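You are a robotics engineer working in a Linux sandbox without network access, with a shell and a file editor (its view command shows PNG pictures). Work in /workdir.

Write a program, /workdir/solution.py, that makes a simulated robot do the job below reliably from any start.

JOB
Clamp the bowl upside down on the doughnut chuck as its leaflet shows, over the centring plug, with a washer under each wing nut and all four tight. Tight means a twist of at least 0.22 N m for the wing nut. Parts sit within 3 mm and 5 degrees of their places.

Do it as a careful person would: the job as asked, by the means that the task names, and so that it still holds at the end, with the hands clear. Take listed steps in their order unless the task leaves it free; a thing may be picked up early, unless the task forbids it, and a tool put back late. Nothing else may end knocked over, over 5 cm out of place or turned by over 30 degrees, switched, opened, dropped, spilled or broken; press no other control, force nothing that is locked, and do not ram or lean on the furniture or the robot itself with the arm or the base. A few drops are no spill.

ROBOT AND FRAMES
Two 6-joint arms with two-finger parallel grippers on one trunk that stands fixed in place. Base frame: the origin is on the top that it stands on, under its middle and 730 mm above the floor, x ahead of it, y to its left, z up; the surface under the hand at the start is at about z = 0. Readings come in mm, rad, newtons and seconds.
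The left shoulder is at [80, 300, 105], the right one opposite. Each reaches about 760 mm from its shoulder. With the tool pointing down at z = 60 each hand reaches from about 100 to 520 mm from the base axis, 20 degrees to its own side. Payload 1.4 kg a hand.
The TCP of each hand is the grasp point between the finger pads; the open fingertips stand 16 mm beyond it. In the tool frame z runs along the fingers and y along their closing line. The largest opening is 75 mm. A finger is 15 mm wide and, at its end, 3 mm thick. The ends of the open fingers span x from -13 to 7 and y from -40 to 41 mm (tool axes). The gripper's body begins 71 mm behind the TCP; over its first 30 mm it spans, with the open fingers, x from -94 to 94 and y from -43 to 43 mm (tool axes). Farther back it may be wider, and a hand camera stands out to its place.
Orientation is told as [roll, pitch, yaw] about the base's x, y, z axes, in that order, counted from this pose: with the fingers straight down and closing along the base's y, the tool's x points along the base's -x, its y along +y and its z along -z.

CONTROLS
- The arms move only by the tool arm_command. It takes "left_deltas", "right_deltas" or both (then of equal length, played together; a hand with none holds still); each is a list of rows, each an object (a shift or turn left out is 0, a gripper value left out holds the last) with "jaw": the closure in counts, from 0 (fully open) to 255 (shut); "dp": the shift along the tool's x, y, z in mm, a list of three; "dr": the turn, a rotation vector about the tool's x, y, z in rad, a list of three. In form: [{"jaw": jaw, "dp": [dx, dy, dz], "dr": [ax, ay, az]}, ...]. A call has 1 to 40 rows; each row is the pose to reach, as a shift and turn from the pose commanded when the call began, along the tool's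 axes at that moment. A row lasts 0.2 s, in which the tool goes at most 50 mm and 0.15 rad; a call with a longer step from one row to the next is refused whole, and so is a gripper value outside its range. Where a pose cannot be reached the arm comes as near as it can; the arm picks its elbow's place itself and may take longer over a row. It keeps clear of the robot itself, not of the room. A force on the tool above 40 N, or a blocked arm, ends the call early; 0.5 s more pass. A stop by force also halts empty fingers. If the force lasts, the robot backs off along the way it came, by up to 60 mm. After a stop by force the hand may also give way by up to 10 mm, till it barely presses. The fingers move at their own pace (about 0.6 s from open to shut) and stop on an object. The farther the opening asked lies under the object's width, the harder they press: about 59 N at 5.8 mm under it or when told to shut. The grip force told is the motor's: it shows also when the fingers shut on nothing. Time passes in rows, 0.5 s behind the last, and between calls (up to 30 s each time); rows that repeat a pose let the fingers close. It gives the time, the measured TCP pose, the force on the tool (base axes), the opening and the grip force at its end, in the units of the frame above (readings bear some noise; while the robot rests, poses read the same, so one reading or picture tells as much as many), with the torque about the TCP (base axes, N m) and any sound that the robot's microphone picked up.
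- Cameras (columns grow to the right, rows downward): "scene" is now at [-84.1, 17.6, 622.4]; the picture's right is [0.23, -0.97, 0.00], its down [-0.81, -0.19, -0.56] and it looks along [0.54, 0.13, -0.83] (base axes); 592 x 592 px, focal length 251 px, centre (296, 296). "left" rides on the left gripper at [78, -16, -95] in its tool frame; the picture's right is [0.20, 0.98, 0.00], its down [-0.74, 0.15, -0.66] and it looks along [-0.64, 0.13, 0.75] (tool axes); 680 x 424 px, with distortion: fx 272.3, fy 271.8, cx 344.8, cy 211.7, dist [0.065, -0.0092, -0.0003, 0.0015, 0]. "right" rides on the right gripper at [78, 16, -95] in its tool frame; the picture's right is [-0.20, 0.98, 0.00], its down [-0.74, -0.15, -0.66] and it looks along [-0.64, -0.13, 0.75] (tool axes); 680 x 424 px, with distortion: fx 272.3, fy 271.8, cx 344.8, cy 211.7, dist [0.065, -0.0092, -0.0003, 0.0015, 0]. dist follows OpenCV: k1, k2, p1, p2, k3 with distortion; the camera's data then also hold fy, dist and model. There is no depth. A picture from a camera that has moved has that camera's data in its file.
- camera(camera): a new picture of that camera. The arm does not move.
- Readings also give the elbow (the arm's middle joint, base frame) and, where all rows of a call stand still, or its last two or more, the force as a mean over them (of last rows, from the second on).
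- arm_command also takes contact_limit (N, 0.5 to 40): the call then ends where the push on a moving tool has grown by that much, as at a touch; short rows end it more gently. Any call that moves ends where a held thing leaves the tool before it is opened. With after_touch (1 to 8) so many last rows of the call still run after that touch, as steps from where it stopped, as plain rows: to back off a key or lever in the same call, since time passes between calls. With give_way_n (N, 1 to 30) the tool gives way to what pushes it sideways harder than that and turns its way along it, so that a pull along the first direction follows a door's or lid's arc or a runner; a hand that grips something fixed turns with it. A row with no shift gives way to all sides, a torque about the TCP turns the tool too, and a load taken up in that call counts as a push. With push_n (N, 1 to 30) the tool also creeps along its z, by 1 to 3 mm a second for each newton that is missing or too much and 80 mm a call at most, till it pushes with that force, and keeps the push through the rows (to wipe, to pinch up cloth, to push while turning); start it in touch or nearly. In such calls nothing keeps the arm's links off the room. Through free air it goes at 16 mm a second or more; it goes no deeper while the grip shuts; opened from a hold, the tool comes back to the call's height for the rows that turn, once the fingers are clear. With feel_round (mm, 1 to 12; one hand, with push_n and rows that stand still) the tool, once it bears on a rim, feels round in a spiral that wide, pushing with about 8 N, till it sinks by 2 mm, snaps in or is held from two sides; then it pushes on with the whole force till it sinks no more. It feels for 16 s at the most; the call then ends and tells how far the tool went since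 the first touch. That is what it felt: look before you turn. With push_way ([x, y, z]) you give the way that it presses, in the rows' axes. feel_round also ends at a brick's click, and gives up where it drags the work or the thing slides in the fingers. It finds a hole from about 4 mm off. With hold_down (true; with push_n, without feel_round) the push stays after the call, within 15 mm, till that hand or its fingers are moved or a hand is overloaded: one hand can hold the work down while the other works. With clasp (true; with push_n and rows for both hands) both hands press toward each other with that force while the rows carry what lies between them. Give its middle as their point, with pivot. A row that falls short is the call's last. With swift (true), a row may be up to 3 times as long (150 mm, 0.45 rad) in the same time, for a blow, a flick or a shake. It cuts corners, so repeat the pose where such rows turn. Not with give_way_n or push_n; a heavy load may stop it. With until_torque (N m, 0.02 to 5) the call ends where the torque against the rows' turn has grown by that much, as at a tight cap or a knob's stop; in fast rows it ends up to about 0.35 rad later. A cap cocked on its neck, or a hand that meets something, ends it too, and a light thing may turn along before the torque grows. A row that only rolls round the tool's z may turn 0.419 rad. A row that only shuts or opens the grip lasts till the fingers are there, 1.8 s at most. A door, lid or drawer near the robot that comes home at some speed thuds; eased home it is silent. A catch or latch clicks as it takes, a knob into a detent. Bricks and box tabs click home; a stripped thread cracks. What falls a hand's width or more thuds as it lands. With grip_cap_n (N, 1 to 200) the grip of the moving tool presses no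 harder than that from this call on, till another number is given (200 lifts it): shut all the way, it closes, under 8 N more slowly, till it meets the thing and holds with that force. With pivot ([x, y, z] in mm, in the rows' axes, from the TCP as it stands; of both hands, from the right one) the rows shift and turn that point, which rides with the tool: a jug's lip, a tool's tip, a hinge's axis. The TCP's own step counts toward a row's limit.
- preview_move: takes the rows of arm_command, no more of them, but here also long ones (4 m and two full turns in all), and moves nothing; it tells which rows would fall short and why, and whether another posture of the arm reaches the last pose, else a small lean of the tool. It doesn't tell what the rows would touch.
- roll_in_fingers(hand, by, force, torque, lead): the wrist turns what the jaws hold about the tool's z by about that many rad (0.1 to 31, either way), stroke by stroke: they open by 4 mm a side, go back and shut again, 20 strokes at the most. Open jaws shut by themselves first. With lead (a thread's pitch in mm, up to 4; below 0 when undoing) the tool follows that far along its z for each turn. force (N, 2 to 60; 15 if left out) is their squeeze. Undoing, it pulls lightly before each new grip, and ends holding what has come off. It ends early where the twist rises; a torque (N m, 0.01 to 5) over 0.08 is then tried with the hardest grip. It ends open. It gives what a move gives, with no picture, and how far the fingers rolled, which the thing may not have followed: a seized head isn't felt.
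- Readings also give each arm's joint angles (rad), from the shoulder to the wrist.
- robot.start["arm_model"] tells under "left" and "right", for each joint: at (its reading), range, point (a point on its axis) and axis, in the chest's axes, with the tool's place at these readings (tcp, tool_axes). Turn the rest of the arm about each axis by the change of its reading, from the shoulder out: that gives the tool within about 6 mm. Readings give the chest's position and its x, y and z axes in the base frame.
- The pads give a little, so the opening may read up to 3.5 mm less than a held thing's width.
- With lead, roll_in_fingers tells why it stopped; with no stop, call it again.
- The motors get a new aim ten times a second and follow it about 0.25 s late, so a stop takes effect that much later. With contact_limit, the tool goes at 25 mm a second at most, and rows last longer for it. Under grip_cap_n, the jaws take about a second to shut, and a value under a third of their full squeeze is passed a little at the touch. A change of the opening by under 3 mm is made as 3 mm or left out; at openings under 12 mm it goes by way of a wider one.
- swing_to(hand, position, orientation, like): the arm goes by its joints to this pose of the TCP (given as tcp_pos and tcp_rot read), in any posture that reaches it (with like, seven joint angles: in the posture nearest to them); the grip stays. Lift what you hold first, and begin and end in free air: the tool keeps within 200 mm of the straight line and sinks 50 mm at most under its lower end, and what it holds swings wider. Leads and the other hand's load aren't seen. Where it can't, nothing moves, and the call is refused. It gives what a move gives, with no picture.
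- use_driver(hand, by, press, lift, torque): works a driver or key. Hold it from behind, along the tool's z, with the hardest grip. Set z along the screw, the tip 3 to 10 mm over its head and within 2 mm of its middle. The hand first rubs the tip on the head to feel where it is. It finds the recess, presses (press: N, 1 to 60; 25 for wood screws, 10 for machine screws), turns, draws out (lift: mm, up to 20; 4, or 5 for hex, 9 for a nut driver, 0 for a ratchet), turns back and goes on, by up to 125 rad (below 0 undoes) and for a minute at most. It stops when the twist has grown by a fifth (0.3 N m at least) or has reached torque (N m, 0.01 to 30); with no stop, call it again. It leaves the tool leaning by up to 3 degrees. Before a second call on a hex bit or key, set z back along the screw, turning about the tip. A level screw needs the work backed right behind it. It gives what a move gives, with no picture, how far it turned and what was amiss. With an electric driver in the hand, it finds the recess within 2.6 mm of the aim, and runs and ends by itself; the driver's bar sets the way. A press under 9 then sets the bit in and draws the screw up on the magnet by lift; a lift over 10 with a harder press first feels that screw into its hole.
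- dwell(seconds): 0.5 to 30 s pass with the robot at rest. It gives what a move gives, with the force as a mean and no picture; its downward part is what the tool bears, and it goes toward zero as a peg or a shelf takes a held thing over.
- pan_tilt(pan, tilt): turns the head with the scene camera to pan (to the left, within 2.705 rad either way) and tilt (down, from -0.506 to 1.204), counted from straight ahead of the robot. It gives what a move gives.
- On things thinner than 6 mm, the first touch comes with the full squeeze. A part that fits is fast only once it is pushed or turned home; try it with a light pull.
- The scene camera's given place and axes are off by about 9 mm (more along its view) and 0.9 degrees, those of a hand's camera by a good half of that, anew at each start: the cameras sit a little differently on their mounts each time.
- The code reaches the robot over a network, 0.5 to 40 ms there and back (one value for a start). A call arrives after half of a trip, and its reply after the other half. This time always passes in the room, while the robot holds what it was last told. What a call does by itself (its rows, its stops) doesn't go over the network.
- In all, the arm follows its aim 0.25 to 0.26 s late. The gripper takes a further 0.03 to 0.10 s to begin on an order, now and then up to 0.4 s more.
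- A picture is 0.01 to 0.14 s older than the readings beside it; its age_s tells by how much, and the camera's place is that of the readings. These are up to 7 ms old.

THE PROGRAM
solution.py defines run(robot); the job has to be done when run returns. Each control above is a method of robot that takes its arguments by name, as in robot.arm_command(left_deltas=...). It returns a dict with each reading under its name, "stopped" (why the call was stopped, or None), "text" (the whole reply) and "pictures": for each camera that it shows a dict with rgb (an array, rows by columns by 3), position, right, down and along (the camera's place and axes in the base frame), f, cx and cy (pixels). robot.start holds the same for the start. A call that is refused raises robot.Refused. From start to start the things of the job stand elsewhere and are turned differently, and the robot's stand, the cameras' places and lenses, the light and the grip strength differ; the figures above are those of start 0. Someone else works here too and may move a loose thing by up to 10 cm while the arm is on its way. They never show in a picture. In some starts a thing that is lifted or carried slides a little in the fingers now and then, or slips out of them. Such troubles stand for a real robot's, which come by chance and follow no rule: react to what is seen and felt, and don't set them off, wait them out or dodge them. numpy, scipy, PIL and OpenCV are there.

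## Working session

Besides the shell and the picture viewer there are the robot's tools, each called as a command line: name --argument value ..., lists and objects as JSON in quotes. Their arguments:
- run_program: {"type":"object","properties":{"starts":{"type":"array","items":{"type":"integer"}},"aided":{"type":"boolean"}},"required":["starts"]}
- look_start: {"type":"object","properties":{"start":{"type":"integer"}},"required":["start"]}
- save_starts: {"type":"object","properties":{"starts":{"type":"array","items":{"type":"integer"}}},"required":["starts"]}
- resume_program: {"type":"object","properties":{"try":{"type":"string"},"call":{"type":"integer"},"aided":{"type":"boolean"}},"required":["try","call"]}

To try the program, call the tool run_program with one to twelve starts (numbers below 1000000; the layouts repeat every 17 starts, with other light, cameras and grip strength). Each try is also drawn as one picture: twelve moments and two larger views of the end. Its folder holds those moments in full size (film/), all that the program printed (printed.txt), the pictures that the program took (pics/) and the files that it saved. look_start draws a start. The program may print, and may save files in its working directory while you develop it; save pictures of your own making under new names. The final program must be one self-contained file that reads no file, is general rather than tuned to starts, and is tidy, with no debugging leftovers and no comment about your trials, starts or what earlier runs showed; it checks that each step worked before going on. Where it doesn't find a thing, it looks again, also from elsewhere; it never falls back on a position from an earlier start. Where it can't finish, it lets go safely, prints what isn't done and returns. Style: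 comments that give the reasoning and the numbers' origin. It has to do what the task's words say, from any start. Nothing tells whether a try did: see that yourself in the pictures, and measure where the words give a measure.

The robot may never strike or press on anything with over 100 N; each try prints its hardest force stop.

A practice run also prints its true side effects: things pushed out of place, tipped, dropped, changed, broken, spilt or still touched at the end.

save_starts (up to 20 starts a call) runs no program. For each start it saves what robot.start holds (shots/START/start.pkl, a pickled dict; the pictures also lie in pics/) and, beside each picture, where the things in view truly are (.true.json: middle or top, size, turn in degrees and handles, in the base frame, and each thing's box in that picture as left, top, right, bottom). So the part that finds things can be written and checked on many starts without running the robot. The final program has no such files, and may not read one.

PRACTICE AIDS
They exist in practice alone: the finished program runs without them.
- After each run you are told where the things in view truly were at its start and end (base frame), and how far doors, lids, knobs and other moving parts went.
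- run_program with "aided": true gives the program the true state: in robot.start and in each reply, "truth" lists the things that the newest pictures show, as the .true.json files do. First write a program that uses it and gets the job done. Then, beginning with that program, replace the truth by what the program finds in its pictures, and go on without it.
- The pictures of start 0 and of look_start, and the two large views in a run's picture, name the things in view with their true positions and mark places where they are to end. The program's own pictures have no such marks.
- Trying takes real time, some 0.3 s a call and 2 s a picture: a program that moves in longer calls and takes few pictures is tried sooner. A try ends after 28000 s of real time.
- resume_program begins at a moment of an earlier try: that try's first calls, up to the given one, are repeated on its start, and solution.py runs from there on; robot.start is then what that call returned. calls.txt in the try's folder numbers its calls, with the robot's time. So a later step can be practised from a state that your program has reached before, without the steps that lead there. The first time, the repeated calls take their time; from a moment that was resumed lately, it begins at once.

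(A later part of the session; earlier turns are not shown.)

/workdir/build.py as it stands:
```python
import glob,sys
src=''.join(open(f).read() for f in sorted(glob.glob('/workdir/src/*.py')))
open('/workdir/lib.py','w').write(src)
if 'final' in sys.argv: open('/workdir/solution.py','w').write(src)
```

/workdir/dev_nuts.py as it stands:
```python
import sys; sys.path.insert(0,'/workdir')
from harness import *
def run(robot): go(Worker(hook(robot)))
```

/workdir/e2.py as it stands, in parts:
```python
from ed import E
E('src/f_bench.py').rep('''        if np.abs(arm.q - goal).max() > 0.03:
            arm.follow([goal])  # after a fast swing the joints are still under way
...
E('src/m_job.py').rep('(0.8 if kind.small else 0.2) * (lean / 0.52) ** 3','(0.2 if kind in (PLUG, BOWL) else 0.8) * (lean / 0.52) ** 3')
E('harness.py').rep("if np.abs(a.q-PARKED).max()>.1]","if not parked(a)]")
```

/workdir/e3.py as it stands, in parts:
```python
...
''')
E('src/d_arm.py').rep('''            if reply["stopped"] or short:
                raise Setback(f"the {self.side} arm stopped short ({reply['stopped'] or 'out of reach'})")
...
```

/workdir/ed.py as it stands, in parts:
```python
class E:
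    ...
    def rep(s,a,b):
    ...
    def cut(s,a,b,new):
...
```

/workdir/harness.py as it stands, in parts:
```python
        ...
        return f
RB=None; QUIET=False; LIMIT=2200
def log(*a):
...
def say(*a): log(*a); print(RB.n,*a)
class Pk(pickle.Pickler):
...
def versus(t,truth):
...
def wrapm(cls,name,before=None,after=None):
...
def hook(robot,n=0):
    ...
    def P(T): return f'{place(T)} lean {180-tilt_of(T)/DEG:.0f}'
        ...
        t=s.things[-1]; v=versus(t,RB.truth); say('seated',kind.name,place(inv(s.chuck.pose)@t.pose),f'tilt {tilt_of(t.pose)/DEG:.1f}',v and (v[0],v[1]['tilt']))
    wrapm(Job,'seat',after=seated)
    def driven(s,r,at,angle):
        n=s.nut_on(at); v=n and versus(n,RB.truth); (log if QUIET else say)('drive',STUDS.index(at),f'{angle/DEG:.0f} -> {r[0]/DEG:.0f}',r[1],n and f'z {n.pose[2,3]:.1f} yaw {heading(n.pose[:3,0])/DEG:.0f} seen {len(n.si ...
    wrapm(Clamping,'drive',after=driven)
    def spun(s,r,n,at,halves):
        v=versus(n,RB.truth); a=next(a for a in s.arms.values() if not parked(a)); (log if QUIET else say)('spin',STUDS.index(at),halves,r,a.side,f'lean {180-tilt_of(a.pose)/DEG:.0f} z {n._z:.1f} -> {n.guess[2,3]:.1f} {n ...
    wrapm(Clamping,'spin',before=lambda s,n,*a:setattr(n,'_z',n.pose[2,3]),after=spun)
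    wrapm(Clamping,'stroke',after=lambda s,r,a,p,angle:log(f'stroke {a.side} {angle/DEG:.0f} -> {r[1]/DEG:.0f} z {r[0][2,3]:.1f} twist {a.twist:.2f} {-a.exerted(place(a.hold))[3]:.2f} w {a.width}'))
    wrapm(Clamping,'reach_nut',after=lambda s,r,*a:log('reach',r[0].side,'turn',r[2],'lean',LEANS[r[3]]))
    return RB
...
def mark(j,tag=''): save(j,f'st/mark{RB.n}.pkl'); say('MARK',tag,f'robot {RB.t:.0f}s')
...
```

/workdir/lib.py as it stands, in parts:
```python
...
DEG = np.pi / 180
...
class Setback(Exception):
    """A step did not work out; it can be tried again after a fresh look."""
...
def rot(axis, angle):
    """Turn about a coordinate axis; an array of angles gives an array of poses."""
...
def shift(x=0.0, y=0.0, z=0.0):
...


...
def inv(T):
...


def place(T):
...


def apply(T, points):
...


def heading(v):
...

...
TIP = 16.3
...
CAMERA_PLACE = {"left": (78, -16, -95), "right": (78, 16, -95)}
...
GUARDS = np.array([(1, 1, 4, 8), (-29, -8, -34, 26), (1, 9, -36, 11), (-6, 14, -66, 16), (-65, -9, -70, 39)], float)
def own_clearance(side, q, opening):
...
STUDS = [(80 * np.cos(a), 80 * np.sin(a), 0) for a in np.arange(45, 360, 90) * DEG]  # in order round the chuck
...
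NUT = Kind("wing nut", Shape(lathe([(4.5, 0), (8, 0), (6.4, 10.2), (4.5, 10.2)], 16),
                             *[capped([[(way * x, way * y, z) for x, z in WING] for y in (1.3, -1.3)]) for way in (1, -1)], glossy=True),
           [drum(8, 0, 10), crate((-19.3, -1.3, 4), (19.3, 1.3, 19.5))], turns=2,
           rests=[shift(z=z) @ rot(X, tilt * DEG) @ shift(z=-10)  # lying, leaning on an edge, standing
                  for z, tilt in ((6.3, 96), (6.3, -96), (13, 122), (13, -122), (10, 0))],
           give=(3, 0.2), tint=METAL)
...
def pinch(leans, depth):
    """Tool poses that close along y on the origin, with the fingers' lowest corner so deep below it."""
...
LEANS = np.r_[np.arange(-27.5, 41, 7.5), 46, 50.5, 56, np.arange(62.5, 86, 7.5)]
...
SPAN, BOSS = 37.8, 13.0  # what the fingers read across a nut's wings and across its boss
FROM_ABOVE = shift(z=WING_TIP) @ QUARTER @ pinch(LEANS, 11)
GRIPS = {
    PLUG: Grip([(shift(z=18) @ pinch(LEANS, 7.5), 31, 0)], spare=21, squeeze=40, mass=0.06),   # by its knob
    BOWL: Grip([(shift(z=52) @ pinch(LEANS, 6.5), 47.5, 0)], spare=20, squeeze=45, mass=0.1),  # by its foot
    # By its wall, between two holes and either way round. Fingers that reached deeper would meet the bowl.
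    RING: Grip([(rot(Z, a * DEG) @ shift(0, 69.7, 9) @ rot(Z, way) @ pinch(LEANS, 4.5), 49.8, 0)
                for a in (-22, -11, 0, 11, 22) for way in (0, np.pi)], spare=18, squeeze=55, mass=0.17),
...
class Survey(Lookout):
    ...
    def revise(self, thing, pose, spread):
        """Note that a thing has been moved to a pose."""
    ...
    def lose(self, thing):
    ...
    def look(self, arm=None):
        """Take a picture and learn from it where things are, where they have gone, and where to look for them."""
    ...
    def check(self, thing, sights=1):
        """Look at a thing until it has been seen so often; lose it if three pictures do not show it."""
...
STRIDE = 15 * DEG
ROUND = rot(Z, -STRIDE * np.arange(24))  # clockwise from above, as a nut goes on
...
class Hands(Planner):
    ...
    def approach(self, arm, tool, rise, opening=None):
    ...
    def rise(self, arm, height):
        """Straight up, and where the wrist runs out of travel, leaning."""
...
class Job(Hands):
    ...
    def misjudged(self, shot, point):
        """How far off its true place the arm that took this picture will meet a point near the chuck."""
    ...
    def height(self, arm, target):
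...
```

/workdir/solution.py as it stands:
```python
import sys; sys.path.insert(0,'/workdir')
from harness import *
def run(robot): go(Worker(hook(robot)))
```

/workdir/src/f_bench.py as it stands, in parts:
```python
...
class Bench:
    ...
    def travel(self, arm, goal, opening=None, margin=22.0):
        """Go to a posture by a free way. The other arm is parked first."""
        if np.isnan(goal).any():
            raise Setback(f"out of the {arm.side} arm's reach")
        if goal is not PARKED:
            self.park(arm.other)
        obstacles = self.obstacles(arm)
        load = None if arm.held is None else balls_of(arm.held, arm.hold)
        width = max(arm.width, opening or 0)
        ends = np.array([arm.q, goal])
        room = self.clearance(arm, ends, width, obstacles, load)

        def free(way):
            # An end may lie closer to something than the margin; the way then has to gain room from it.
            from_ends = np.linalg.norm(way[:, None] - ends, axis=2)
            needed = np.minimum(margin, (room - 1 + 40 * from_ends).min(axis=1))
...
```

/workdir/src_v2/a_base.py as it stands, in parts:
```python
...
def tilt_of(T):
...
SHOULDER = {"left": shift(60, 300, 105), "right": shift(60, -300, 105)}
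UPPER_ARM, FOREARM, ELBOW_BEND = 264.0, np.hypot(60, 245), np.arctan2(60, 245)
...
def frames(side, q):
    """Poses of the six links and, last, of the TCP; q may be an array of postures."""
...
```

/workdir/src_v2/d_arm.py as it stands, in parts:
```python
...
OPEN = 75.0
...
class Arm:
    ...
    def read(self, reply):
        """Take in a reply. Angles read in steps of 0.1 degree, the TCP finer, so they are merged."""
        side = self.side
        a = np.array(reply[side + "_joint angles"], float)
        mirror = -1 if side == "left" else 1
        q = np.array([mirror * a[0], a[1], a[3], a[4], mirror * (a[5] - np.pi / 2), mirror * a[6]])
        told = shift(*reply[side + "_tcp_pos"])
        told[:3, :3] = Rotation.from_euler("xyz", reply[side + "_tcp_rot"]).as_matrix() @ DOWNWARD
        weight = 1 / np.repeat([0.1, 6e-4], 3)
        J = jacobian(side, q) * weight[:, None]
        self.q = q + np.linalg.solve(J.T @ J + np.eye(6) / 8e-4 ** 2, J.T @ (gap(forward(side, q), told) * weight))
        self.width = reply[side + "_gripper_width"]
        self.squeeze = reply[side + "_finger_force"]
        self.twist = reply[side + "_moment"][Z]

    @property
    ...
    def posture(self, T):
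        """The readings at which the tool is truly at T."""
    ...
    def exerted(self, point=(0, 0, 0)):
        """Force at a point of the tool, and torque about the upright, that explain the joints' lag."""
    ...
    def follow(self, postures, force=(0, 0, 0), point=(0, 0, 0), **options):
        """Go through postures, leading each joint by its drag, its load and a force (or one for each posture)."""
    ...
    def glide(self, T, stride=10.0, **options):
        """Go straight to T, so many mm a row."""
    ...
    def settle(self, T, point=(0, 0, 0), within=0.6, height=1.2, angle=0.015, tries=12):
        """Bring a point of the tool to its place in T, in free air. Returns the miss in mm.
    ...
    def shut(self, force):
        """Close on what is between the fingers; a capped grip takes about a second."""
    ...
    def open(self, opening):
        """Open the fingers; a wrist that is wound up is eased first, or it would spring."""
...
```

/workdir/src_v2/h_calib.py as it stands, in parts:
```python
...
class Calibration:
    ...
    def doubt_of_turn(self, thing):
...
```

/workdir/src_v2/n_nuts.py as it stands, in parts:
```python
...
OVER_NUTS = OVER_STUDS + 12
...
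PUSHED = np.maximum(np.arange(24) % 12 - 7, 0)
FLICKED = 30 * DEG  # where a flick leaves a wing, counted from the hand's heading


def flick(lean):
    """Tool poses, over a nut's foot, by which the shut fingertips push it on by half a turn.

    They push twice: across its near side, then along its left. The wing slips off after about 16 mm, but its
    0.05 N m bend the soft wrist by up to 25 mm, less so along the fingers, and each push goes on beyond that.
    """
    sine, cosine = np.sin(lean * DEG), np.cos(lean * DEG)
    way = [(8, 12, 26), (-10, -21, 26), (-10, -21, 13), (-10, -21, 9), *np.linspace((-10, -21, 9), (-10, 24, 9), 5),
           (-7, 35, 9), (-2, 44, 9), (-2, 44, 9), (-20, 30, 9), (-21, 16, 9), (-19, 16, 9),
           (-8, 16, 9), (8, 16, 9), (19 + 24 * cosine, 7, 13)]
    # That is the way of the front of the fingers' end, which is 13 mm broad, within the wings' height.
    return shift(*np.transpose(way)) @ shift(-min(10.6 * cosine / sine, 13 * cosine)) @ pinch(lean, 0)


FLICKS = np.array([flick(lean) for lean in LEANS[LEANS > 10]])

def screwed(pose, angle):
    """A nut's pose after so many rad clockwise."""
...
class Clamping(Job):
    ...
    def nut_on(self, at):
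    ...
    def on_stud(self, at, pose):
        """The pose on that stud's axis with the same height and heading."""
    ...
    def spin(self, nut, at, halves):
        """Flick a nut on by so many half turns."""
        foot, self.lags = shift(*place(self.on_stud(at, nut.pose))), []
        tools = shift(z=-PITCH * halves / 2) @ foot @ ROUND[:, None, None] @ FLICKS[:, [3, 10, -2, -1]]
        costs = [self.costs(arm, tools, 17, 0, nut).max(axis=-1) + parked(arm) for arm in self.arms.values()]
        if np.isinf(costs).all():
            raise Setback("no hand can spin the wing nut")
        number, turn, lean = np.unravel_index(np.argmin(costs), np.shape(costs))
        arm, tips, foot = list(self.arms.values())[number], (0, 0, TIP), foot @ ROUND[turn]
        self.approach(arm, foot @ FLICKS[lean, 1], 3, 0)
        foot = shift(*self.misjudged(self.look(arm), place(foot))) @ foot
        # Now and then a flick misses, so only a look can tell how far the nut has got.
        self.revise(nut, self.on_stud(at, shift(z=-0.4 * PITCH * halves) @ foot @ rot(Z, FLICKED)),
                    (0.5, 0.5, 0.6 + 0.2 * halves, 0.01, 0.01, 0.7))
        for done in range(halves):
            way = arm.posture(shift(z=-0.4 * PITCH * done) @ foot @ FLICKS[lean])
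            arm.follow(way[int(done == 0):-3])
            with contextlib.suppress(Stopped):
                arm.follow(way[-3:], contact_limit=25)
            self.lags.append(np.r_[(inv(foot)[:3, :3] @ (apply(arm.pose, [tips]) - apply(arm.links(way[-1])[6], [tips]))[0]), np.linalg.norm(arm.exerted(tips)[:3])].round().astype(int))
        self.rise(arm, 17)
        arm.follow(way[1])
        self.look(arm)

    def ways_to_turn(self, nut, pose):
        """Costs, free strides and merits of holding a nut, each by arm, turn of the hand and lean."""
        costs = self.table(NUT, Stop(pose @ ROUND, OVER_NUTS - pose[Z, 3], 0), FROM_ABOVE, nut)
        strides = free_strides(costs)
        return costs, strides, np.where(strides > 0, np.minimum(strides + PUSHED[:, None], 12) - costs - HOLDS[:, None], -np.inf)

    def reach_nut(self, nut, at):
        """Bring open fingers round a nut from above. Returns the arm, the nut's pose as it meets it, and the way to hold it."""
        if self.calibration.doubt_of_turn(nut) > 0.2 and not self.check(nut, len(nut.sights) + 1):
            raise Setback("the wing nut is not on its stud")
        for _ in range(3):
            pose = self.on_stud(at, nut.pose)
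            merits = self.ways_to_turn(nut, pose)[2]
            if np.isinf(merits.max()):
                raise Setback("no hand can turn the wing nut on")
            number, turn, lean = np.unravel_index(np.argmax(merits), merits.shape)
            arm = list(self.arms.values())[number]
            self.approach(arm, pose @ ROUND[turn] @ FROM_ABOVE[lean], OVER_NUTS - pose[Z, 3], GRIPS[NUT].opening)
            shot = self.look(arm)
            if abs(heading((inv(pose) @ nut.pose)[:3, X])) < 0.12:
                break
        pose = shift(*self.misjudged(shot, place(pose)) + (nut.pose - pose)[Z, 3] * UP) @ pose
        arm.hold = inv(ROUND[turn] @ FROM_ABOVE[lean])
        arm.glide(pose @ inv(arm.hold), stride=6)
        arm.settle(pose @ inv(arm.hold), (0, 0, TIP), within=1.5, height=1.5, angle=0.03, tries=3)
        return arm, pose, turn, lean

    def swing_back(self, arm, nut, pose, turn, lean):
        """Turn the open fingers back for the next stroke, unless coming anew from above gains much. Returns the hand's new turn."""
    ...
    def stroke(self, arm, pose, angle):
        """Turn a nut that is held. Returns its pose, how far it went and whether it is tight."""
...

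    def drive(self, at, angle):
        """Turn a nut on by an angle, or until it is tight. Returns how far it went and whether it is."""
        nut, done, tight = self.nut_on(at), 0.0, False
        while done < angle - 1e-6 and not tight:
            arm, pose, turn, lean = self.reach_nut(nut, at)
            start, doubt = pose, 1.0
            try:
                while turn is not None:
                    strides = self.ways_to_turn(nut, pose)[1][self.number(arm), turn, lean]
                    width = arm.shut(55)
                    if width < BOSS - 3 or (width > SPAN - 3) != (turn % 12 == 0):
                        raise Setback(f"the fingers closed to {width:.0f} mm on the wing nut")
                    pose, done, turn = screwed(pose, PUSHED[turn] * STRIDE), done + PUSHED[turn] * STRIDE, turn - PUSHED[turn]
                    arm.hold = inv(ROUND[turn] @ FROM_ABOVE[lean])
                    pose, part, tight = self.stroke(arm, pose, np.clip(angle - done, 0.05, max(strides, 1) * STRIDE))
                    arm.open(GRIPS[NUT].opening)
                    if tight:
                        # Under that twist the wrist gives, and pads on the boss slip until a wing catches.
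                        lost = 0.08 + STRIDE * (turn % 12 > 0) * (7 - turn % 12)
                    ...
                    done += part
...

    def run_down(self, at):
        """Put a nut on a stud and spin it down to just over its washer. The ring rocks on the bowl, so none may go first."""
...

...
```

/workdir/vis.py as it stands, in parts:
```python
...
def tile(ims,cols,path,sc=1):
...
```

```bash
cd /workdir && cat ed.py && cp -r src src_v3 && python3 - <<'E'
from ed import E
E('src/d_arm.py').rep('''        self.twist = reply[side + "_moment"][Z]
''','''        self.force, self.twist = np.array(reply[side + "_wrist_force"]), reply[side + "_moment"][Z]
''')
E('src/f_bench.py').rep('''        obstacles = self.obstacles(arm)
        load =''','''        if opening is not None and own_clearance(arm.side, np.array([arm.q, goal]), OPEN).min() < 15:
            # Beside its own foot the hand has to be slim, so the fingers close before it goes and open after.
            arm.open(min(opening, arm.opening))
            self.travel(arm, goal, margin=margin)
            return arm.open(opening)
        obstacles = self.obstacles(arm)
        load =''')
e=E('src/n_nuts.py')
e.cut('def flick(lean):','FLICKS =','''def poking(lean):
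    """The tool's pose when the front of the shut fingers' end, which is 13 mm broad, is over the origin at a wing's height."""
    return shift(-np.minimum(10.6 / np.tan(lean * DEG), 13 * np.cos(lean * DEG)), 0, 9) @ pinch(lean, 0)


def flick(lean):
    """Tool poses, over a nut's foot, by which the shut fingertips push it on by half a turn.

    They push twice: across its near side, then along its left. The wing slips off after about 16 mm, but its
    0.05 N m bend the soft arm by 25 mm or more, less so along the fingers, and each push goes on beyond that.
    """
    across, along = 43 + 14 * np.sin(lean * DEG) ** 2, 19 + 24 * np.cos(lean * DEG)
    way = [(8, 12, 17), (-10, -21, 17), (-10, -21, 4), (-10, -21, 0), *np.linspace((-10, -21, 0), (-10, across - 20, 0), 5),
           (-7, across - 9, 0), (-2, across, 0), (-2, across, 0), (-20, 30, 0), (-21, 16, 0), (-19, 16, 0),
           (-8, 16, 0), (8, 16, 0), (along, 7, 4)]
    return shift(*np.transpose(way)) @ poking(lean)


''')
e.rep('''        foot, self.lags = shift(*place(self.on_stud(at, nut.pose))), []
''','''        foot = shift(*place(self.on_stud(at, nut.pose)))
''').rep('''        arm, tips, foot = list(self.arms.values())[number], (0, 0, TIP), foot @ ROUND[turn]
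''','''        arm, foot = list(self.arms.values())[number], foot @ ROUND[turn]
''').cut('            self.lags.append','        self.rise(arm, 17)','')
e.rep('''    def ways_to_turn(self''','''    def shove(self, nut, at):
        """Push a wing on along the shut fingers, where the arm is stiff. Returns how far it went and whether it is tight."""
        pose, tips = self.on_stud(at, nut.pose), (0, 0, TIP)
        wings = np.tile(np.arange(70, 151, 5), 2) * DEG  # where the wing may lie, counted from the hand's heading
        feet = pose @ rot(Z, np.repeat([0, np.pi], len(wings) // 2) - wings)
        lines, backs = np.clip(SPAN / 2 * np.sin(wings) - 2, 10.5, 15), SPAN / 2 * np.minimum(np.cos(wings), 0) - 7
        starts, ends = ((feet @ shift(x, lines))[:, None] @ poking(LEANS[LEANS > 45]) for x in (backs, SHOVED))
        costs = [self.costs(arm, starts, 17, 0, nut) + self.costs(arm, ends, 17, 0, nut) + 8 * np.abs(wings[:, None] - 100 * DEG)
                 for arm in self.arms.values()]
        if np.isinf(costs).all():
            raise Setback("no hand can turn the wing nut on")
        number, k, lean = np.unravel_index(np.argmin(costs), np.shape(costs))
        arm, way = list(self.arms.values())[number], feet[k, :3, X]
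        self.approach(arm, starts[k, lean], 17, 0)
        start = shift(*self.misjudged(self.look(arm), place(pose))) @ starts[k, lean]
        arm.glide(start, stride=6)
        arm.settle(start, tips, within=1.5, height=1.5, angle=0.03, tries=4)
        gone, lead, tight = 0.0, 2.0, False
        while backs[k] + gone < SHOVED and not tight and lead < 2 * SHOVE:
            arm.follow(arm.posture(shift(*(gone + 3) * way) @ start), force=lead * way, point=tips)
            before, gone = gone, way @ (apply(arm.pose, [tips]) - apply(start, [tips]))[0]
            lead += 4 * (gone < before + 2)
            tight = gone < before + 2 and -way @ arm.force > SHOVE
        arm.follow(arm.posture(shift(*(gone - 3) * way) @ start))
        self.rise(arm, 17)
        angle = max(wings[k] - np.arctan2(lines[k] - 2, backs[k] + gone), 0)
        self.revise(nut, screwed(pose, angle), (0.5, 0.5, 0.5, 0.01, 0.01, 0.3))
        self.look(arm)
        return angle, tight

    def ways_to_turn(self''')
e.rep('''FLICKED = 30 * DEG  # where a flick leaves a wing, counted from the hand's heading
''','''FLICKED = 30 * DEG  # where a flick leaves a wing, counted from the hand's heading
SHOVE = 28.0        # on a wing, 14 mm from the axis, this is 0.33 N m and 4 N of the joints' friction
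SHOVED = 10.0       # how far past the axis a shove goes; the wing would slip off at 15
''')
e.rep('''        if self.calibration.doubt_of_turn(nut) > 0.2 and not self.check(nut, len(nut.sights) + 1):
            raise Setback("the wing nut is not on its stud")
        for _ in range(3):''','''        for _ in range(3):''')
e.cut('    def drive(self, at, angle):','    def run_down(','''    def wind(self, nut, at, angle):
        """Take hold of a nut and turn it, stroke after stroke. Returns how far it went and whether it is tight."""
        arm, pose, turn, lean = self.reach_nut(nut, at)
        start, doubt, done = pose, 1.0, 0.0
        try:
            while turn is not None:
                strides = self.ways_to_turn(nut, pose)[1][self.number(arm), turn, lean]
                width = arm.shut(55)
                if width < BOSS - 3 or (width > SPAN - 3) != (turn % 12 == 0):
                    if width < BOSS - 3:
                        self.lose(nut)
                    raise Setback(f"the fingers closed to {width:.0f} mm on the wing nut")
                pose, done, turn = screwed(pose, PUSHED[turn] * STRIDE), done + PUSHED[turn] * STRIDE, turn - PUSHED[turn]
                arm.hold = inv(ROUND[turn] @ FROM_ABOVE[lean])
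                pose, part, tight = self.stroke(arm, pose, np.clip(angle - done, 0.05, max(strides, 1) * STRIDE))
                arm.open(GRIPS[NUT].opening)
                if tight:
                    # Under that twist the wrist gives, and pads on the boss slip until a wing catches.
                    lost = 0.08 + STRIDE * (turn % 12 > 0) * (7 - turn % 12)
                    pose, part = screwed(pose, -lost), part - lost
                done += part
                turn = None if tight or done > angle - 1e-6 else self.swing_back(arm, nut, pose, turn, lean)
            doubt = 0.4 if BOSS + 4 < width < SPAN - 3 else 0.1
        finally:
            self.revise(nut, self.on_stud(at, nut.pose @ inv(start) @ pose), (0.5, 0.5, 0.4 + doubt / 2, 0.01, 0.01, doubt))
        self.rise(arm, OVER_NUTS - pose[Z, 3])
        self.look(arm)
        return done, tight

    def drive(self, at, angle):
        """Turn a nut on by an angle, or until it is tight. Returns how far it went and whether it is."""
        nut, done, tight = self.nut_on(at), 0.0, False
        while done < angle - 1e-6 and not tight:
            if self.calibration.doubt_of_turn(nut) > 0.2 and not self.check(nut, len(nut.sights) + 1):
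                raise Setback("the wing nut is not on its stud")
            # At the edge of the arms' reach there are headings at which no hand can hold it.
            held = np.isfinite(self.ways_to_turn(nut, self.on_stud(at, nut.pose))[2].max())
            part, tight = self.wind(nut, at, angle - done) if held else self.shove(nut, at)
            done += part if tight else max(part, STRIDE)
        return done, tight

''')
E('harness.py').rep(",*s.lags)",")").rep("    wrapm(Clamping,'stroke'","""    def shoved(s,r,n,at): v=versus(n,RB.truth); say('shove',STUDS.index(at),f'{r[0]/DEG:.0f}',r[1],f'yaw {n._h:.0f} -> {heading(n.pose[:3,0])/DEG:.0f} seen {len(n.sights)}',v and (v[1]['centre'][2],v[1]['yaw']))
    wrapm(Clamping,'shove',before=lambda s,n,at:(setattr(n,'_h',heading(n.pose[:3,0])/DEG),mark(s,'shove')),after=shoved)
    def followed(a,r,*x,**k):
        if sys._getframe(2).f_code.co_name=='shove': log('  push',np.round(k.get('force',0),1),'read',a.force,'exerted',a.exerted((0,0,TIP)).round(1),'tip',apply(a.pose,[(0,0,TIP)])[0].round(1),P(a.pose))
    wrapm(Arm,'follow',after=followed)
    wrapm(Clamping,'stroke'""")
E
cat src/h_calib.py | sed -n 1,124p | grep -n "def enter" -A14; python3 build.py && python3 -c "import lib"
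```

```text
class E:
    def __init__(s,p): s.p='/workdir/'+p; s.t=open(s.p).read()
    def rep(s,a,b):
        assert a in s.t,('missing',a); s.t=s.t.replace(a,b); open(s.p,'w').write(s.t); return s
    def cut(s,a,b,new):
        i=s.t.index(a); j=s.t.index(b,i) if b else len(s.t); s.t=s.t[:i]+new+s.t[j:]; open(s.p,'w').write(s.t); return s
56:    def enter(self, thing):
57-        """Begin a thing's record, or begin it anew."""
58-        if thing not in self.spans:
59-            self.spans[thing] = slice(len(self.spread), len(self.spread) + 6)
60-            self.spread = np.pad(self.spread, (0, 6))
61-        span = self.spans[thing]
62-        self.spread[span] = self.spread[:, span] = 0
63-        self.spread[span, span] = np.diag(thing.spread ** 2)
64-        self.sightings = [sighting for sighting in self.sightings if sighting[1] is not thing]
65-
66-    def doubt(self, thing):
67-        """How many mm a thing's place may be off."""
68-        return np.sqrt(np.diag(self.spread)[self.spans[thing]][:2].sum())
69-
70-    def doubt_of_turn(self, thing):
```

```bash
cd /workdir && python3 - <<'E'
from ed import E
E('harness.py').rep("""    wrapm(Arm,'follow',after=followed)""","""    wrapm(Arm,'follow',after=followed)
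    wrapm(Clamping,'turn',after=lambda s,r,a,p,angle,**k:log(f'  turn {angle/DEG:.0f} twist {a.twist:.2f} {-a.exerted(place(a.hold))[3]:.2f} z {place(a.pose@a.hold)[2]:.1f}',P(a.pose)))""")
E
python3 build.py && cp dev_nuts.py solution.py
```

```text
(no output)
```

run_program --starts '[39,45]' --aided true

```text
start 39: the program ran to its end; ended at 7240 s after 2201 calls; force stops 0; side effects: none; picture: runs/061_start39/film.png
truly, at the start (base frame, mm): centring plug middle [0.0, -549.0, 13.0], turned 157.0 degrees; turned bowl middle [241.0, -631.0, 28.0], turned -84.0 degrees; plywood clamp ring middle [374.0, -143.0, 6.0], turned 162.0 degrees; steel washer middle [91.0, 154.0, 19.0], turned -90.0 degrees; steel washer middle [91.0, 98.0, 19.0], turned -90.0 degrees; steel washer middle [91.0, 42.0, 19.0], turned -90.0 degrees; steel washer middle [91.0, -14.0, 19.0], turned -90.0 degrees; wing nut middle [122.0, 220.0, 6.0], turned 45.0 degrees; wing nut middle [70.0, -81.0, 6.0], turned -41.0 degrees; wing nut middle [160.0, -87.0, 6.0], turned 170.0 degrees; wing nut middle [148.0, -214.0, 6.0], turned -180.0 degrees; ring rest middle [305.0, 100.0, 8.0], turned -90.0 degrees; chuck leaflet middle [470.0, -564.0, 133.0], turned -92.0 degrees; long peg board middle [115.0, 70.0, 11.0], turned -90.0 degrees
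truly, at the end (base frame, mm): turned bowl middle [206.0, -385.0, 76.0], turned -39.0 degrees; plywood clamp ring middle [205.0, -384.0, 86.0], turned 180.0 degrees; steel washer middle [148.0, -441.0, 93.0], turned -136.0 degrees; steel washer middle [148.0, -328.0, 92.0], turned -120.0 degrees; steel washer middle [261.0, -329.0, 94.0], turned 75.0 degrees; wing nut middle [262.0, -442.0, 106.0], turned 95.0 degrees; wing nut middle [262.0, -328.0, 105.0], turned 141.0 degrees; wing nut middle [148.0, -328.0, 103.0], turned -81.0 degrees; wing nut middle [148.0, -442.0, 104.0], turned 123.0 degrees; ring rest middle [305.0, 100.0, 8.0], turned -90.0 degrees; long peg board middle [115.0, 69.0, 11.0], turned -90.0 degrees
CK the left arm has not arrived
950 SETBACK no wing nut to be found
986 SETBACK no wing nut to be found
1016 SETBACK no wing nut to be found
1016 SETBACK no wing nut to be found
1046 SETBACK no wing nut to be found
1066 SETBACK no wing nut to be found
1099 SETBACK no wing nut to be found
1124 SETBACK no wing nut to be found
1147 SETBACK no wing nut to be found
1181 SETBACK no wing nut to be found
1210 SETBACK no wing nut to be found
1241 SETBACK no wing nut to be found
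1241 SETBACK no wing nut to be found
1273 SETBACK no wing nut to be found
1296 SETBACK no wing nut to be found
1315 SETBACK no wing nut to be found
1344 SETBACK no wing nut to be found
1375 SETBACK no wing nut to be found
1403 SETBACK no wing nut to be found
1436 SETBACK no wing nut to be found
1458 SETBACK no wing nut to be found
1458 SETBACK no wing nut to be found
1484 SETBACK no wing nut to be found
1512 SETBACK no wing nut to be found
1534 SETBACK no wing nut to be found
1574 SETBACK no wing nut to be found
1600 SETBACK no wing nut to be found
1627 SETBACK no wing nut to be found
1663 SETBACK no wing nut to be found
1691 SETBACK no wing nut to be found
1691 SETBACK no wing nut to be found
1712 SETBACK no wing nut to be found
1743 SETBACK no wing nut to be found
1773 SETBACK no wing nut to be found
1800 SETBACK no wing nut to be found
1823 SETBACK no wing nut to be found
1850 SETBACK no wing nut to be found
1879 SETBACK no wing nut to be found
1903 SETBACK no wing nut to be found
1903 SETBACK no wing nut to be found
1926 SETBACK no wing nut to be found
1948 SETBACK no wing nut to be found
1970 SETBACK no wing nut to be found
2002 SETBACK the left arm has not arrived
2030 SETBACK no wing nut to be found
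2058 SETBACK no wing nut to be found
2085 SETBACK no wing nut to be found
2120 SETBACK no wing nut to be found
2120 SETBACK no wing nut to be found
2143 SETBACK no wing nut to be found
2178 SETBACK no wing nut to be found
2197 SETBACK no wing nut to be found
2201 FAILED 14 tightening the wing nuts , in g
    r=f(s,*a,**k)
  File "/workdir/lib.py", line 595, in follow
    self.play(aims, **options)
    ~~~~~~~~~^^^^^^^^^^^^^^^^^
  File "/workdir/harness.py", line 43, in g
    r=f(s,*a,**k)
  File "/workdir/lib.py", line 555, in play
    reply = self.robot.arm_command(**{self.side + "_deltas": deltas}, **options)
  File "/workdir/harness.py", line 11, in f
    if s.n>LIMIT: raise SystemError('too many calls')
                  ^^^^^^^^^^^^^^^^^^^^^^^^^^^^^^^^^^^
SystemError: too many calls

start 45: the program ran to its end; ended at 1831 s after 975 calls; force stops 0; side effects: none; picture: runs/061_start45/film.png
truly, at the start (base frame, mm): centring plug middle [109.0, -577.0, 13.0], turned 112.0 degrees; turned bowl middle [365.0, -604.0, 28.0], turned -82.0 degrees; plywood clamp ring middle [481.0, 235.0, 18.0], turned 156.0 degrees; steel washer middle [98.0, 162.0, 19.0], turned -58.0 degrees; steel washer middle [128.0, 115.0, 19.0], turned -58.0 degrees; steel washer middle [158.0, 68.0, 19.0], turned -58.0 degrees; steel washer middle [188.0, 20.0, 19.0], turned -58.0 degrees; wing nut middle [159.0, -138.0, 6.0], turned -45.0 degrees; wing nut middle [217.0, -179.0, 6.0], turned -70.0 degrees; wing nut middle [218.0, -94.0, 6.0], turned 118.0 degrees; wing nut middle [443.0, -107.0, 6.0], turned -161.0 degrees; ring rest middle [468.0, 129.0, 8.0], turned -96.0 degrees; chuck leaflet middle [584.0, -510.0, 133.0], turned -90.0 degrees; long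 peg board middle [163.0, 104.0, 11.0], turned -58.0 degrees
truly, at the end (base frame, mm): turned bowl middle [305.0, -386.0, 76.0], turned -67.0 degrees; plywood clamp ring middle [305.0, -386.0, 86.0], turned 0.0 degrees; steel washer middle [248.0, -441.0, 93.0], turned -60.0 degrees; steel washer middle [248.0, -328.0, 93.0], turned -29.0 degrees; wing nut middle [248.0, -442.0, 104.0], turned 179.0 degrees; wing nut middle [362.0, -442.0, 104.0], turned -47.0 degrees; wing nut middle [248.0, -328.0, 104.0], turned 158.0 degrees; wing nut middle [362.0, -328.0, 104.0], turned -60.0 degrees; long peg board middle [163.0, 104.0, 11.0], turned -58.0 degrees
d thing left the tool; th
179 seated ring [ 0.46 -0.71 79.34] tilt 1.3 (array([-0.74, -2.29, -0.82]), 1)
201 seated washer [56.8  57.15 90.41] tilt 0.7 (array([-1.22, -1.69,  0.12]), 2)
223 seated washer [-56.88  56.88  91.8 ] tilt 0.9 (array([-1.04, -1.52,  0.56]), 2)
248 seated washer [-57.11 -56.4   92.59] tilt 0.4 (array([-1.59, -1.58, -0.7 ]), 1)
275 seated washer [ 56.92 -55.63  91.91] tilt 0.5 (array([-1.55, -1.1 , -0.5 ]), 0)
341 spin 0 12 None right lean 17 z 101.1 -> 95.4 95.3 yaw 30 28 seen 1 (106.0, -152.0)
352 spin 0 3 None right lean 17 z 95.3 -> 94.3 94.4 yaw 30 38 seen 1 (105.0, -142.0)
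359 spin 0 1 None right lean 17 z 94.4 -> 94.4 93.8 yaw 30 79 seen 1 (105.0, -156.0)
428 spin 1 12 None right lean 17 z 101.3 -> 95.9 95.0 yaw 15 14 seen 1 (106.0, 14.0)
437 spin 1 2 None right lean 17 z 95.0 -> 94.9 93.9 yaw 15 17 seen 1 (105.0, 17.0)
449 SETBACK the right arm stopped short (stopped in row 6 (right hand): the held thing left the tool; 
482 lose wing nut [391.65 -60.84  10.  ]
555 spin 2 12 None right lean 17 z 102.0 -> 95.6 97.2 yaw 0 -2 seen 1 (108.0, 178.0)
572 spin 2 6 None right lean 17 z 97.2 -> 94.6 94.7 yaw 0 0 seen 1 (105.0, 180.0)
581 spin 2 2 None right lean 17 z 94.7 -> 93.7 94.0 yaw 0 3 seen 1 (105.0, 3.0)
663 spin 3 12 None right lean 17 z 101.1 -> 93.3 95.6 yaw 15 35 seen 1 (106.0, -157.0)
674 spin 3 3 None right lean 18 z 95.6 -> 93.2 94.4 yaw 15 22 seen 1 (106.0, 22.0)
692 drive 0 180 -> 180 False z 93.0 yaw -103 seen 1 (105.0, 51.0)
726 drive 2 180 -> 180 False z 93.5 yaw -177 seen 1 (104.0, -166.0)
750 drive 1 180 -> 180 False z 93.2 yaw -161 seen 1 (104.0, -161.0)
775 drive 3 180 -> 180 False z 93.7 yaw -161 seen 1 (105.0, -160.0)
807 drive 0 180 -> 107 True z 92.9 yaw 156 seen 1 (104.0, -23.0)
819 drive 2 180 -> 3 True z 93.6 yaw -174 seen 1 (104.0, -173.0)
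834 drive 1 180 -> 51 True z 93.1 yaw 146 seen 1 (104.0, 158.0)
861 drive 3 180 -> 180 False z 93.3 yaw 21 seen 1 (105.0, 22.0)
876 drive 0 180 -> 23 True z 93.1 yaw 140 seen 1 (104.0, -39.0)
888 drive 2 180 -> 11 True z 93.5 yaw -178 seen 1 (104.0, -177.0)
897 drive 1 180 -> -1 True z 92.8 yaw 148 seen 1 (104.0, 158.0)
922 drive 3 180 -> 59 True z 93.3 yaw -33 seen 1 (104.0, -32.0)
937 drive 0 180 -> 23 True z 92.9 yaw 120 seen 1 (104.0, -60.0)
951 drive 2 180 -> 11 True z 93.4 yaw 178 seen 1 (104.0, 179.0)
960 drive 1 180 -> -1 True z 92.9 yaw 150 seen 1 (104.0, 158.0)
974 drive 3 180 -> 19 True z 93.3 yaw -47 seen 1 (104.0, -47.0)
975 FINISHED robot 1831s cpu 234s
```

```bash
cd /workdir && grep -v "no wing nut to be" runs/061_start39/printed.txt | cut -c1-170 | head -70
```

```text
99 seated plug [-0.61 -0.55 47.71] tilt 0.1 (array([ 0.56, -2.22, -1.01]), 0)
123 seated bowl [-0.04 -0.46 48.65] tilt 0.1 (array([-0.74, -1.86,  0.4 ]), 0)
143 seated ring [-0.72  0.47 80.03] tilt 0.6 (array([ 0.46, -2.42, -0.31]), 1)
161 seated washer [56.77 56.89 90.78] tilt 0.7 (array([ 0.25, -1.83, -0.57]), 1)
182 seated washer [-56.94  56.84  91.72] tilt 0.9 (array([-0.1 , -2.62, -0.49]), 1)
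204 seated washer [-56.68 -57.21  92.37] tilt 0.3 (array([ 0.01, -2.8 , -1.16]), 1)
229 seated washer [ 56.21 -56.55  92.15] tilt 0.2 (array([ 0.59, -1.84, -0.52]), 1)
298 spin 0 12 None left lean 56 z 101.1 -> 96.1 96.1 yaw -75 -75 seen 0 (108.0, -86.0)
323 spin 0 6 None left lean 56 z 97.4 -> 94.5 94.7 yaw -75 -77 seen 1 (104.0, -78.0)
332 spin 0 2 None left lean 56 z 94.7 -> 94.4 94.4 yaw -75 -75 seen 0 (103.0, -83.0)
342 SETBACK the left arm stopped short (out of reach)
415 spin 1 12 None right lean 17 z 101.5 -> 95.4 95.4 yaw -60 -63 seen 1 (106.0, -62.0)
426 spin 1 3 None right lean 17 z 95.4 -> 93.7 94.1 yaw -60 -58 seen 1 (104.0, 123.0)
494 spin 2 11 None right lean 17 z 100.7 -> 94.3 95.7 yaw 0 -18 seen 1 (106.0, 162.0)
505 spin 2 3 None right lean 17 z 95.7 -> 93.7 95.0 yaw 0 -10 seen 1 (106.0, 102.0)
514 spin 2 2 None right lean 17 z 95.0 -> 93.6 93.7 yaw 0 -2 seen 1 (106.0, 95.0)
604 spin 3 12 None right lean 17 z 101.3 -> 95.2 95.7 yaw 30 5 seen 1 (106.0, -174.0)
615 spin 3 3 None right lean 18 z 95.7 -> 94.1 94.5 yaw 30 -9 seen 1 (105.0, 143.0)
622 spin 3 1 None right lean 17 z 94.5 -> 94.0 94.2 yaw 30 128 seen 1 (105.0, 141.0)
627 SETBACK the left arm stopped short (out of reach)
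633 SETBACK the left arm stopped short (out of reach)
639 SETBACK the left arm stopped short (out of reach)
652 lose wing nut [ 148.16 -329.9   102.83]
652 SETBACK the fingers closed to 0 mm on the wing nut
numpy/_core/fromnumeric.py:3860: RuntimeWarning: Mean of empty slice.
  return _methods._mean(a, axis=axis, dtype=dtype,
numpy/_core/_methods.py:136: RuntimeWarning: invalid value encountered in d
  ret = um.true_divide(
925 SETBACK the left arm has not arrived
2002 SETBACK the left arm has not arrived
2201 FAILED 14 tightening the wing nuts , in g
    r=f(s,*a,**k)
  File "/workdir/lib.py", line 595, in follow
    self.play(aims, **options)
    ~~~~~~~~~^^^^^^^^^^^^^^^^^
  File "/workdir/harness.py", line 43, in g
    r=f(s,*a,**k)
  File "/workdir/lib.py", line 555, in play
    reply = self.robot.arm_command(**{self.side + "_deltas": deltas}, **options)
  File "/workdir/harness.py", line 11, in f
    if s.n>LIMIT: raise SystemError('too many calls')
                  ^^^^^^^^^^^^^^^^^^^^^^^^^^^^^^^^^^^
SystemError: too many calls
```

```bash
cd /workdir && sed -i 's/LIMIT=2200/LIMIT=1500/' harness.py && awk '$1>=622 && $1<=655' runs/061_start39/log.txt | cut -c1-330; echo; awk '$1>=229 && $1<=345' runs/061_start39/log.txt | grep -v "settle\|look" | cut -c1-250
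```

```text
622 look right ring 0.75 bowl 0.78 leafl 0.54 washe 0.53 washe 0.59 wing  0.52 | miss wing 
622 spin 3 1 None right lean 17 z 94.5 -> 94.0 94.2 yaw 30 128 seen 1 (105.0, 141.0)
622 MARK next 14 after fitting wing nut 4 robot 1378s cpu 20s
625 look left ring 0.75 bowl 0.65 washe 0.47 washe 0.70 wing  0.44 wing  0.38 | miss wing  wing 
626   > ['left hand out of reach, approached as far as the arm can: row 6 (row 6: the arm would meet the other arm; short by 10.0 mm and 0.0 rad)'] [1.33, 0.74, 0.0, 1.134, 0.131, 0.998, -0.34] [0.026, -0.604, 0.0, 1.312, 1.293, 1.599, 0.012]
627 SETBACK the left arm stopped short (out of reach)
628   > ['the right upper arm leant on something, up to 5 N'] [1.326, 0.738, 0.0, 1.136, 0.117, 1.011, -0.344] [0.026, -0.604, 0.0, 1.312, 1.293, 1.599, 0.012]
631 look left ring 0.79 bowl 0.47 | miss wing  wing 
632   > ['left hand out of reach, approached as far as the arm can: row 4 (row 4: the arm would meet the other arm; short by 7.0 mm and 0.0 rad)'] [1.297, 0.651, 0.0, 1.485, -0.431, 0.913, -0.175] [0.026, -0.604, 0.0, 1.312, 1.293, 1.599, 0.012]
633 SETBACK the left arm stopped short (out of reach)
637 look left ring 0.68 wing  0.49 | miss wing  wing 
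638   > ['left hand out of reach, approached as far as the arm can: row 3 (row 3: the arm would meet the other arm; short by 4.0 mm and 0.0 rad)'] [1.283, 0.649, 0.0, 1.614, -0.714, 0.888, -0.101] [0.026, -0.604, 0.0, 1.312, 1.293, 1.599, 0.012]
639 SETBACK the left arm stopped short (out of reach)
643 look left ring 0.75 bowl 0.64 washe 0.48 washe 0.59 washe 0.71 wing  0.49 wing  0.42 | miss wing  wing 
644   > ['left hand out of reach, approached as far as the arm can: row 6 (row 6: the arm would meet the other arm; short by 8.0 mm and 0.0 rad)'] [1.332, 0.74, 0.0, 1.136, 0.129, 1.004, -0.333] [0.024, -0.604, 0.0, 1.311, 1.293, 1.599, 0.012]
646   > ['left hand out of reach, approached as far as the arm can: row 1 (row 1: the arm would meet the other arm; short by 11.0 mm and 0.017 rad)'] [1.332, 0.74, 0.0, 1.14, 0.124, 1.004, -0.333] [0.024, -0.604, 0.0, 1.311, 1.293, 1.599, 0.012]
648   > ['left hand out of reach, approached as far as the arm can: row 1 (row 1: the arm would meet the other arm; short by 11.0 mm and 0.017 rad)'] [1.332, 0.74, 0.0, 1.14, 0.124, 1.004, -0.333] [0.024, -0.604, 0.0, 1.311, 1.293, 1.599, 0.012]
650   > ['left hand out of reach, approached as far as the arm can: row 1 (row 1: the arm would meet the other arm; short by 12.0 mm and 0.017 rad)'] [1.333, 0.74, 0.0, 1.14, 0.122, 1.004, -0.333] [0.024, -0.604, 0.0, 1.311, 1.293, 1.599, 0.012]
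651 settle 0.89 in 6
651 reach left turn 8 lean 62.5
652 shut 0.0 41.5 [ 149.61 -318.29  119.48] lean 63
652 lose wing nut [ 148.16 -329.9   102.83]
652 SETBACK the fingers closed to 0 mm on the wing nut
654 find wing nut
654 search wing nut

229 seated washer [ 56.21 -56.55  92.15] tilt 0.2 (array([ 0.59, -1.84, -0.52]), 1)
229 MARK next 10 after fitting washer 4 robot 488s cpu 3s
229 plan left wing nut [161.46 -78.04  15.91] lean 36 w 37.8 -> ('[ 251.83 -158.94   25.78] lean 35', 'tilt 24')
236 shut 37.8 21.4 [160.94 -78.18  16.28] lean 38
239 in hand [ 0.33 -0.26  0.17] [ 0.25  1.84 -0.11] vs truth [ 0.59 -2.93  1.44]
246 plan right wing nut [ 251.06 -157.66   21.04] lean 17 w 37.8 -> None
253 shut 37.8 21.6 [ 249.56 -158.14   21.17] lean 18
256 in hand [-0.15  0.27 -0.1 ] [-0.37 -0.98  0.34] vs truth [-0.48 -1.33 -0.29]
258 lower to 99.5 stays 2.4 [ 0.68 -0.38 -3.13 -0.05]
259   > ["right hand out of reach, approached as far as the arm can: row 4 (row 4: the arm would meet the robot's body; short by 9.0 mm and 0.035 rad)"] [0.005, -0.602, 0.0, 1.302, 1.304, 1.573, 0.0] [-0.171, -0.784, 0.0, 2.29, 1.424, 1.756, 0.503]
260 rub (0.5, 0.15) [ 0.46 -0.64 -2.61]
261   turn 15 twist 0.06 0.07 z 101.3 [ 146.97 -327.66  122.47] lean 16
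298 spin 0 12 None left lean 56 z 101.1 -> 96.1 96.1 yaw -75 -75 seen 0 (108.0, -86.0)
323 spin 0 6 None left lean 56 z 97.4 -> 94.5 94.7 yaw -75 -77 seen 1 (104.0, -78.0)
332 spin 0 2 None left lean 56 z 94.7 -> 94.4 94.4 yaw -75 -75 seen 0 (103.0, -83.0)
335 MARK next 11 after fitting wing nut 1 robot 744s cpu 17s
335 plan left wing nut [ 147.85 -204.86   15.71] lean 38 w 37.8 -> ('[ 191.83 -118.94   25.78] lean 35', 'tilt 24')
341   > ["left hand out of reach, approached as far as the arm can: row 1 (row 1: the arm would meet the robot's body; short by 14.0 mm and 0.017 rad)"] [1.41, 0.511, 0.0, 1.525, 0.33, 1.426, -0.143] [0.014, -0.6, 0.0, 1.306, 1.297, 1.583, 0.005]
342 SETBACK the left arm stopped short (out of reach)
344 plan right wing nut [ 148.35 -207.22   17.03] lean 35 w 37.8 -> ('[ 310.   -127.28   20.93] lean 46', 'tilt 16')
```

```bash
cd /workdir && sed -n 98,106p src/a_base.py; grep -n "^SHOULDER\|^LINKS\|^FLANGE" -A1 src/a_base.py; cat > t51.py <<'E'
from harness import *
def Q(side,a): m=-1 if side=='left' else 1; return np.array([m*a[0],a[1],a[3],a[4],m*(a[5]-np.pi/2),m*a[6]])
R=Q('right',[0.026, -0.604, 0.0, 1.312, 1.293, 1.599, 0.012])
for a,op in (([1.33, 0.74, 0.0, 1.134, 0.131, 0.998, -0.34],53),([1.297, 0.651, 0.0, 1.485, -0.431, 0.913, -0.175],53),([1.283, 0.649, 0.0, 1.614, -0.714, 0.888, -0.101],53),([1.41, 0.511, 0.0, 1.525, 0.33, 1.426, -0.143],53)):
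    q=Q('left',a); F=frames('left',q); side='left'
    balls = np.vstack([GUARDS, GUARDS * [1, -1, 1, 1], (-46, 0, -131, 32), (81, 1.1 * CAMERA_PLACE[side][Y], -113, 17)])
    apart = np.multiply.outer(op, np.repeat([0.5, -0.5, 0], [len(GUARDS), len(GUARDS), 2]))
    c = apply(F[6], balls[:, :3]) + apart[..., None] * F[6, None, :3, Y]
    plate, upper = c - place(SHOULDER['right']) - (2, 0, -63), apply(inv(frames('right',R)[1]), c)
    plate[..., Y] -= np.clip(plate[..., Y], -71, 71); upper[..., Z] -= np.clip(upper[..., Z], 0, UPPER_ARM)
    print(place(F[6]),heading(F[6,:3,2])/DEG,180-tilt_of(F[6])/DEG); print(' plate',(np.linalg.norm(plate,axis=1)-42-balls[:,3]).round()); print(' upper',(np.linalg.norm(upper,axis=1)-48-balls[:,3]).round())
E
python3 t51.py; python3 sv.py 061_start39 0.5 625 643 2>&1 | tail -1; cat sv.py
```

```text
def tilt_of(T):
    return np.arccos(np.clip(T[..., 2, 2], -1, 1))


def level(T):
    """The upright pose with the same place and heading."""
    return shift(*place(T)) @ rot(Z, heading(T[:3, X]))
124:LINKS = [((0, 0, 0), Z), ((20, 0, 0), Y), ((0, 0, 264), Y), ((-60, 0, 245), Y), ((0, 0, 74), X), ((0, 0, 0), Z)]
125:FLANGE_TO_TCP = shift(44, 0, 166.3)
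126:SHOULDER = {"left": shift(60, 300, 105), "right": shift(60, -300, 105)}
127-UPPER_ARM, FOREARM, ELBOW_BEND = 264.0, np.hypot(60, 245), np.arctan2(60, 245)
[ 135.5  -333.71  153.16] -111.6119271983911 69.2959156059308
 plate [ 98. 112. 120. 137. 141.  66.  93.  78.  90. 125. 154.  79.]
 upper [49. 42. 61. 76. 57. -1. 11.  4. 20. 30. 87. 70.]
[ 136.03 -324.31  163.38] -112.25224238010682 83.92199098457868
 plate [107. 117. 122. 135. 142.  77.  98.  80.  86. 125. 143.  65.]
 upper [51. 46. 62. 77. 65.  2. 17.  8. 26. 41. 96. 65.]
[ 136.73 -316.77  165.87] -112.63849584155234 90.96883181402555
 plate [110. 117. 122. 133. 139.  79.  97.  78.  81. 120. 135.  59.]
 upper [51. 47. 62. 77. 68.  2. 20. 10. 29. 46. 99. 65.]
[ 127.54 -227.54   77.52] -92.55176564017323 45.04636293784057
 plate [ 48.  48.  68.  86.  74.  -0.  25.  21.  43.  59. 111. 101.]
 upper [ 50.  27.  69.  82.  32.  24.   9.  42.  54.  13.  84. 148.]
# sv.py run n1 n2 ... : montage of annotated shots
import sys; from vis import *
a=sys.argv[2:]; sc=float(a.pop(0)) if '.' in a[0] else .55
ims=[cv2.imread(f'runs/{sys.argv[1]}/st/{int(n):04d}.jpg') for n in a]
for im,n in zip(ims,a): cv2.putText(im,n,(10,40),0,1.3,(0,255,255),3)
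tile(ims,2 if len(ims)<5 else 3,'view/c.png',sc)
```

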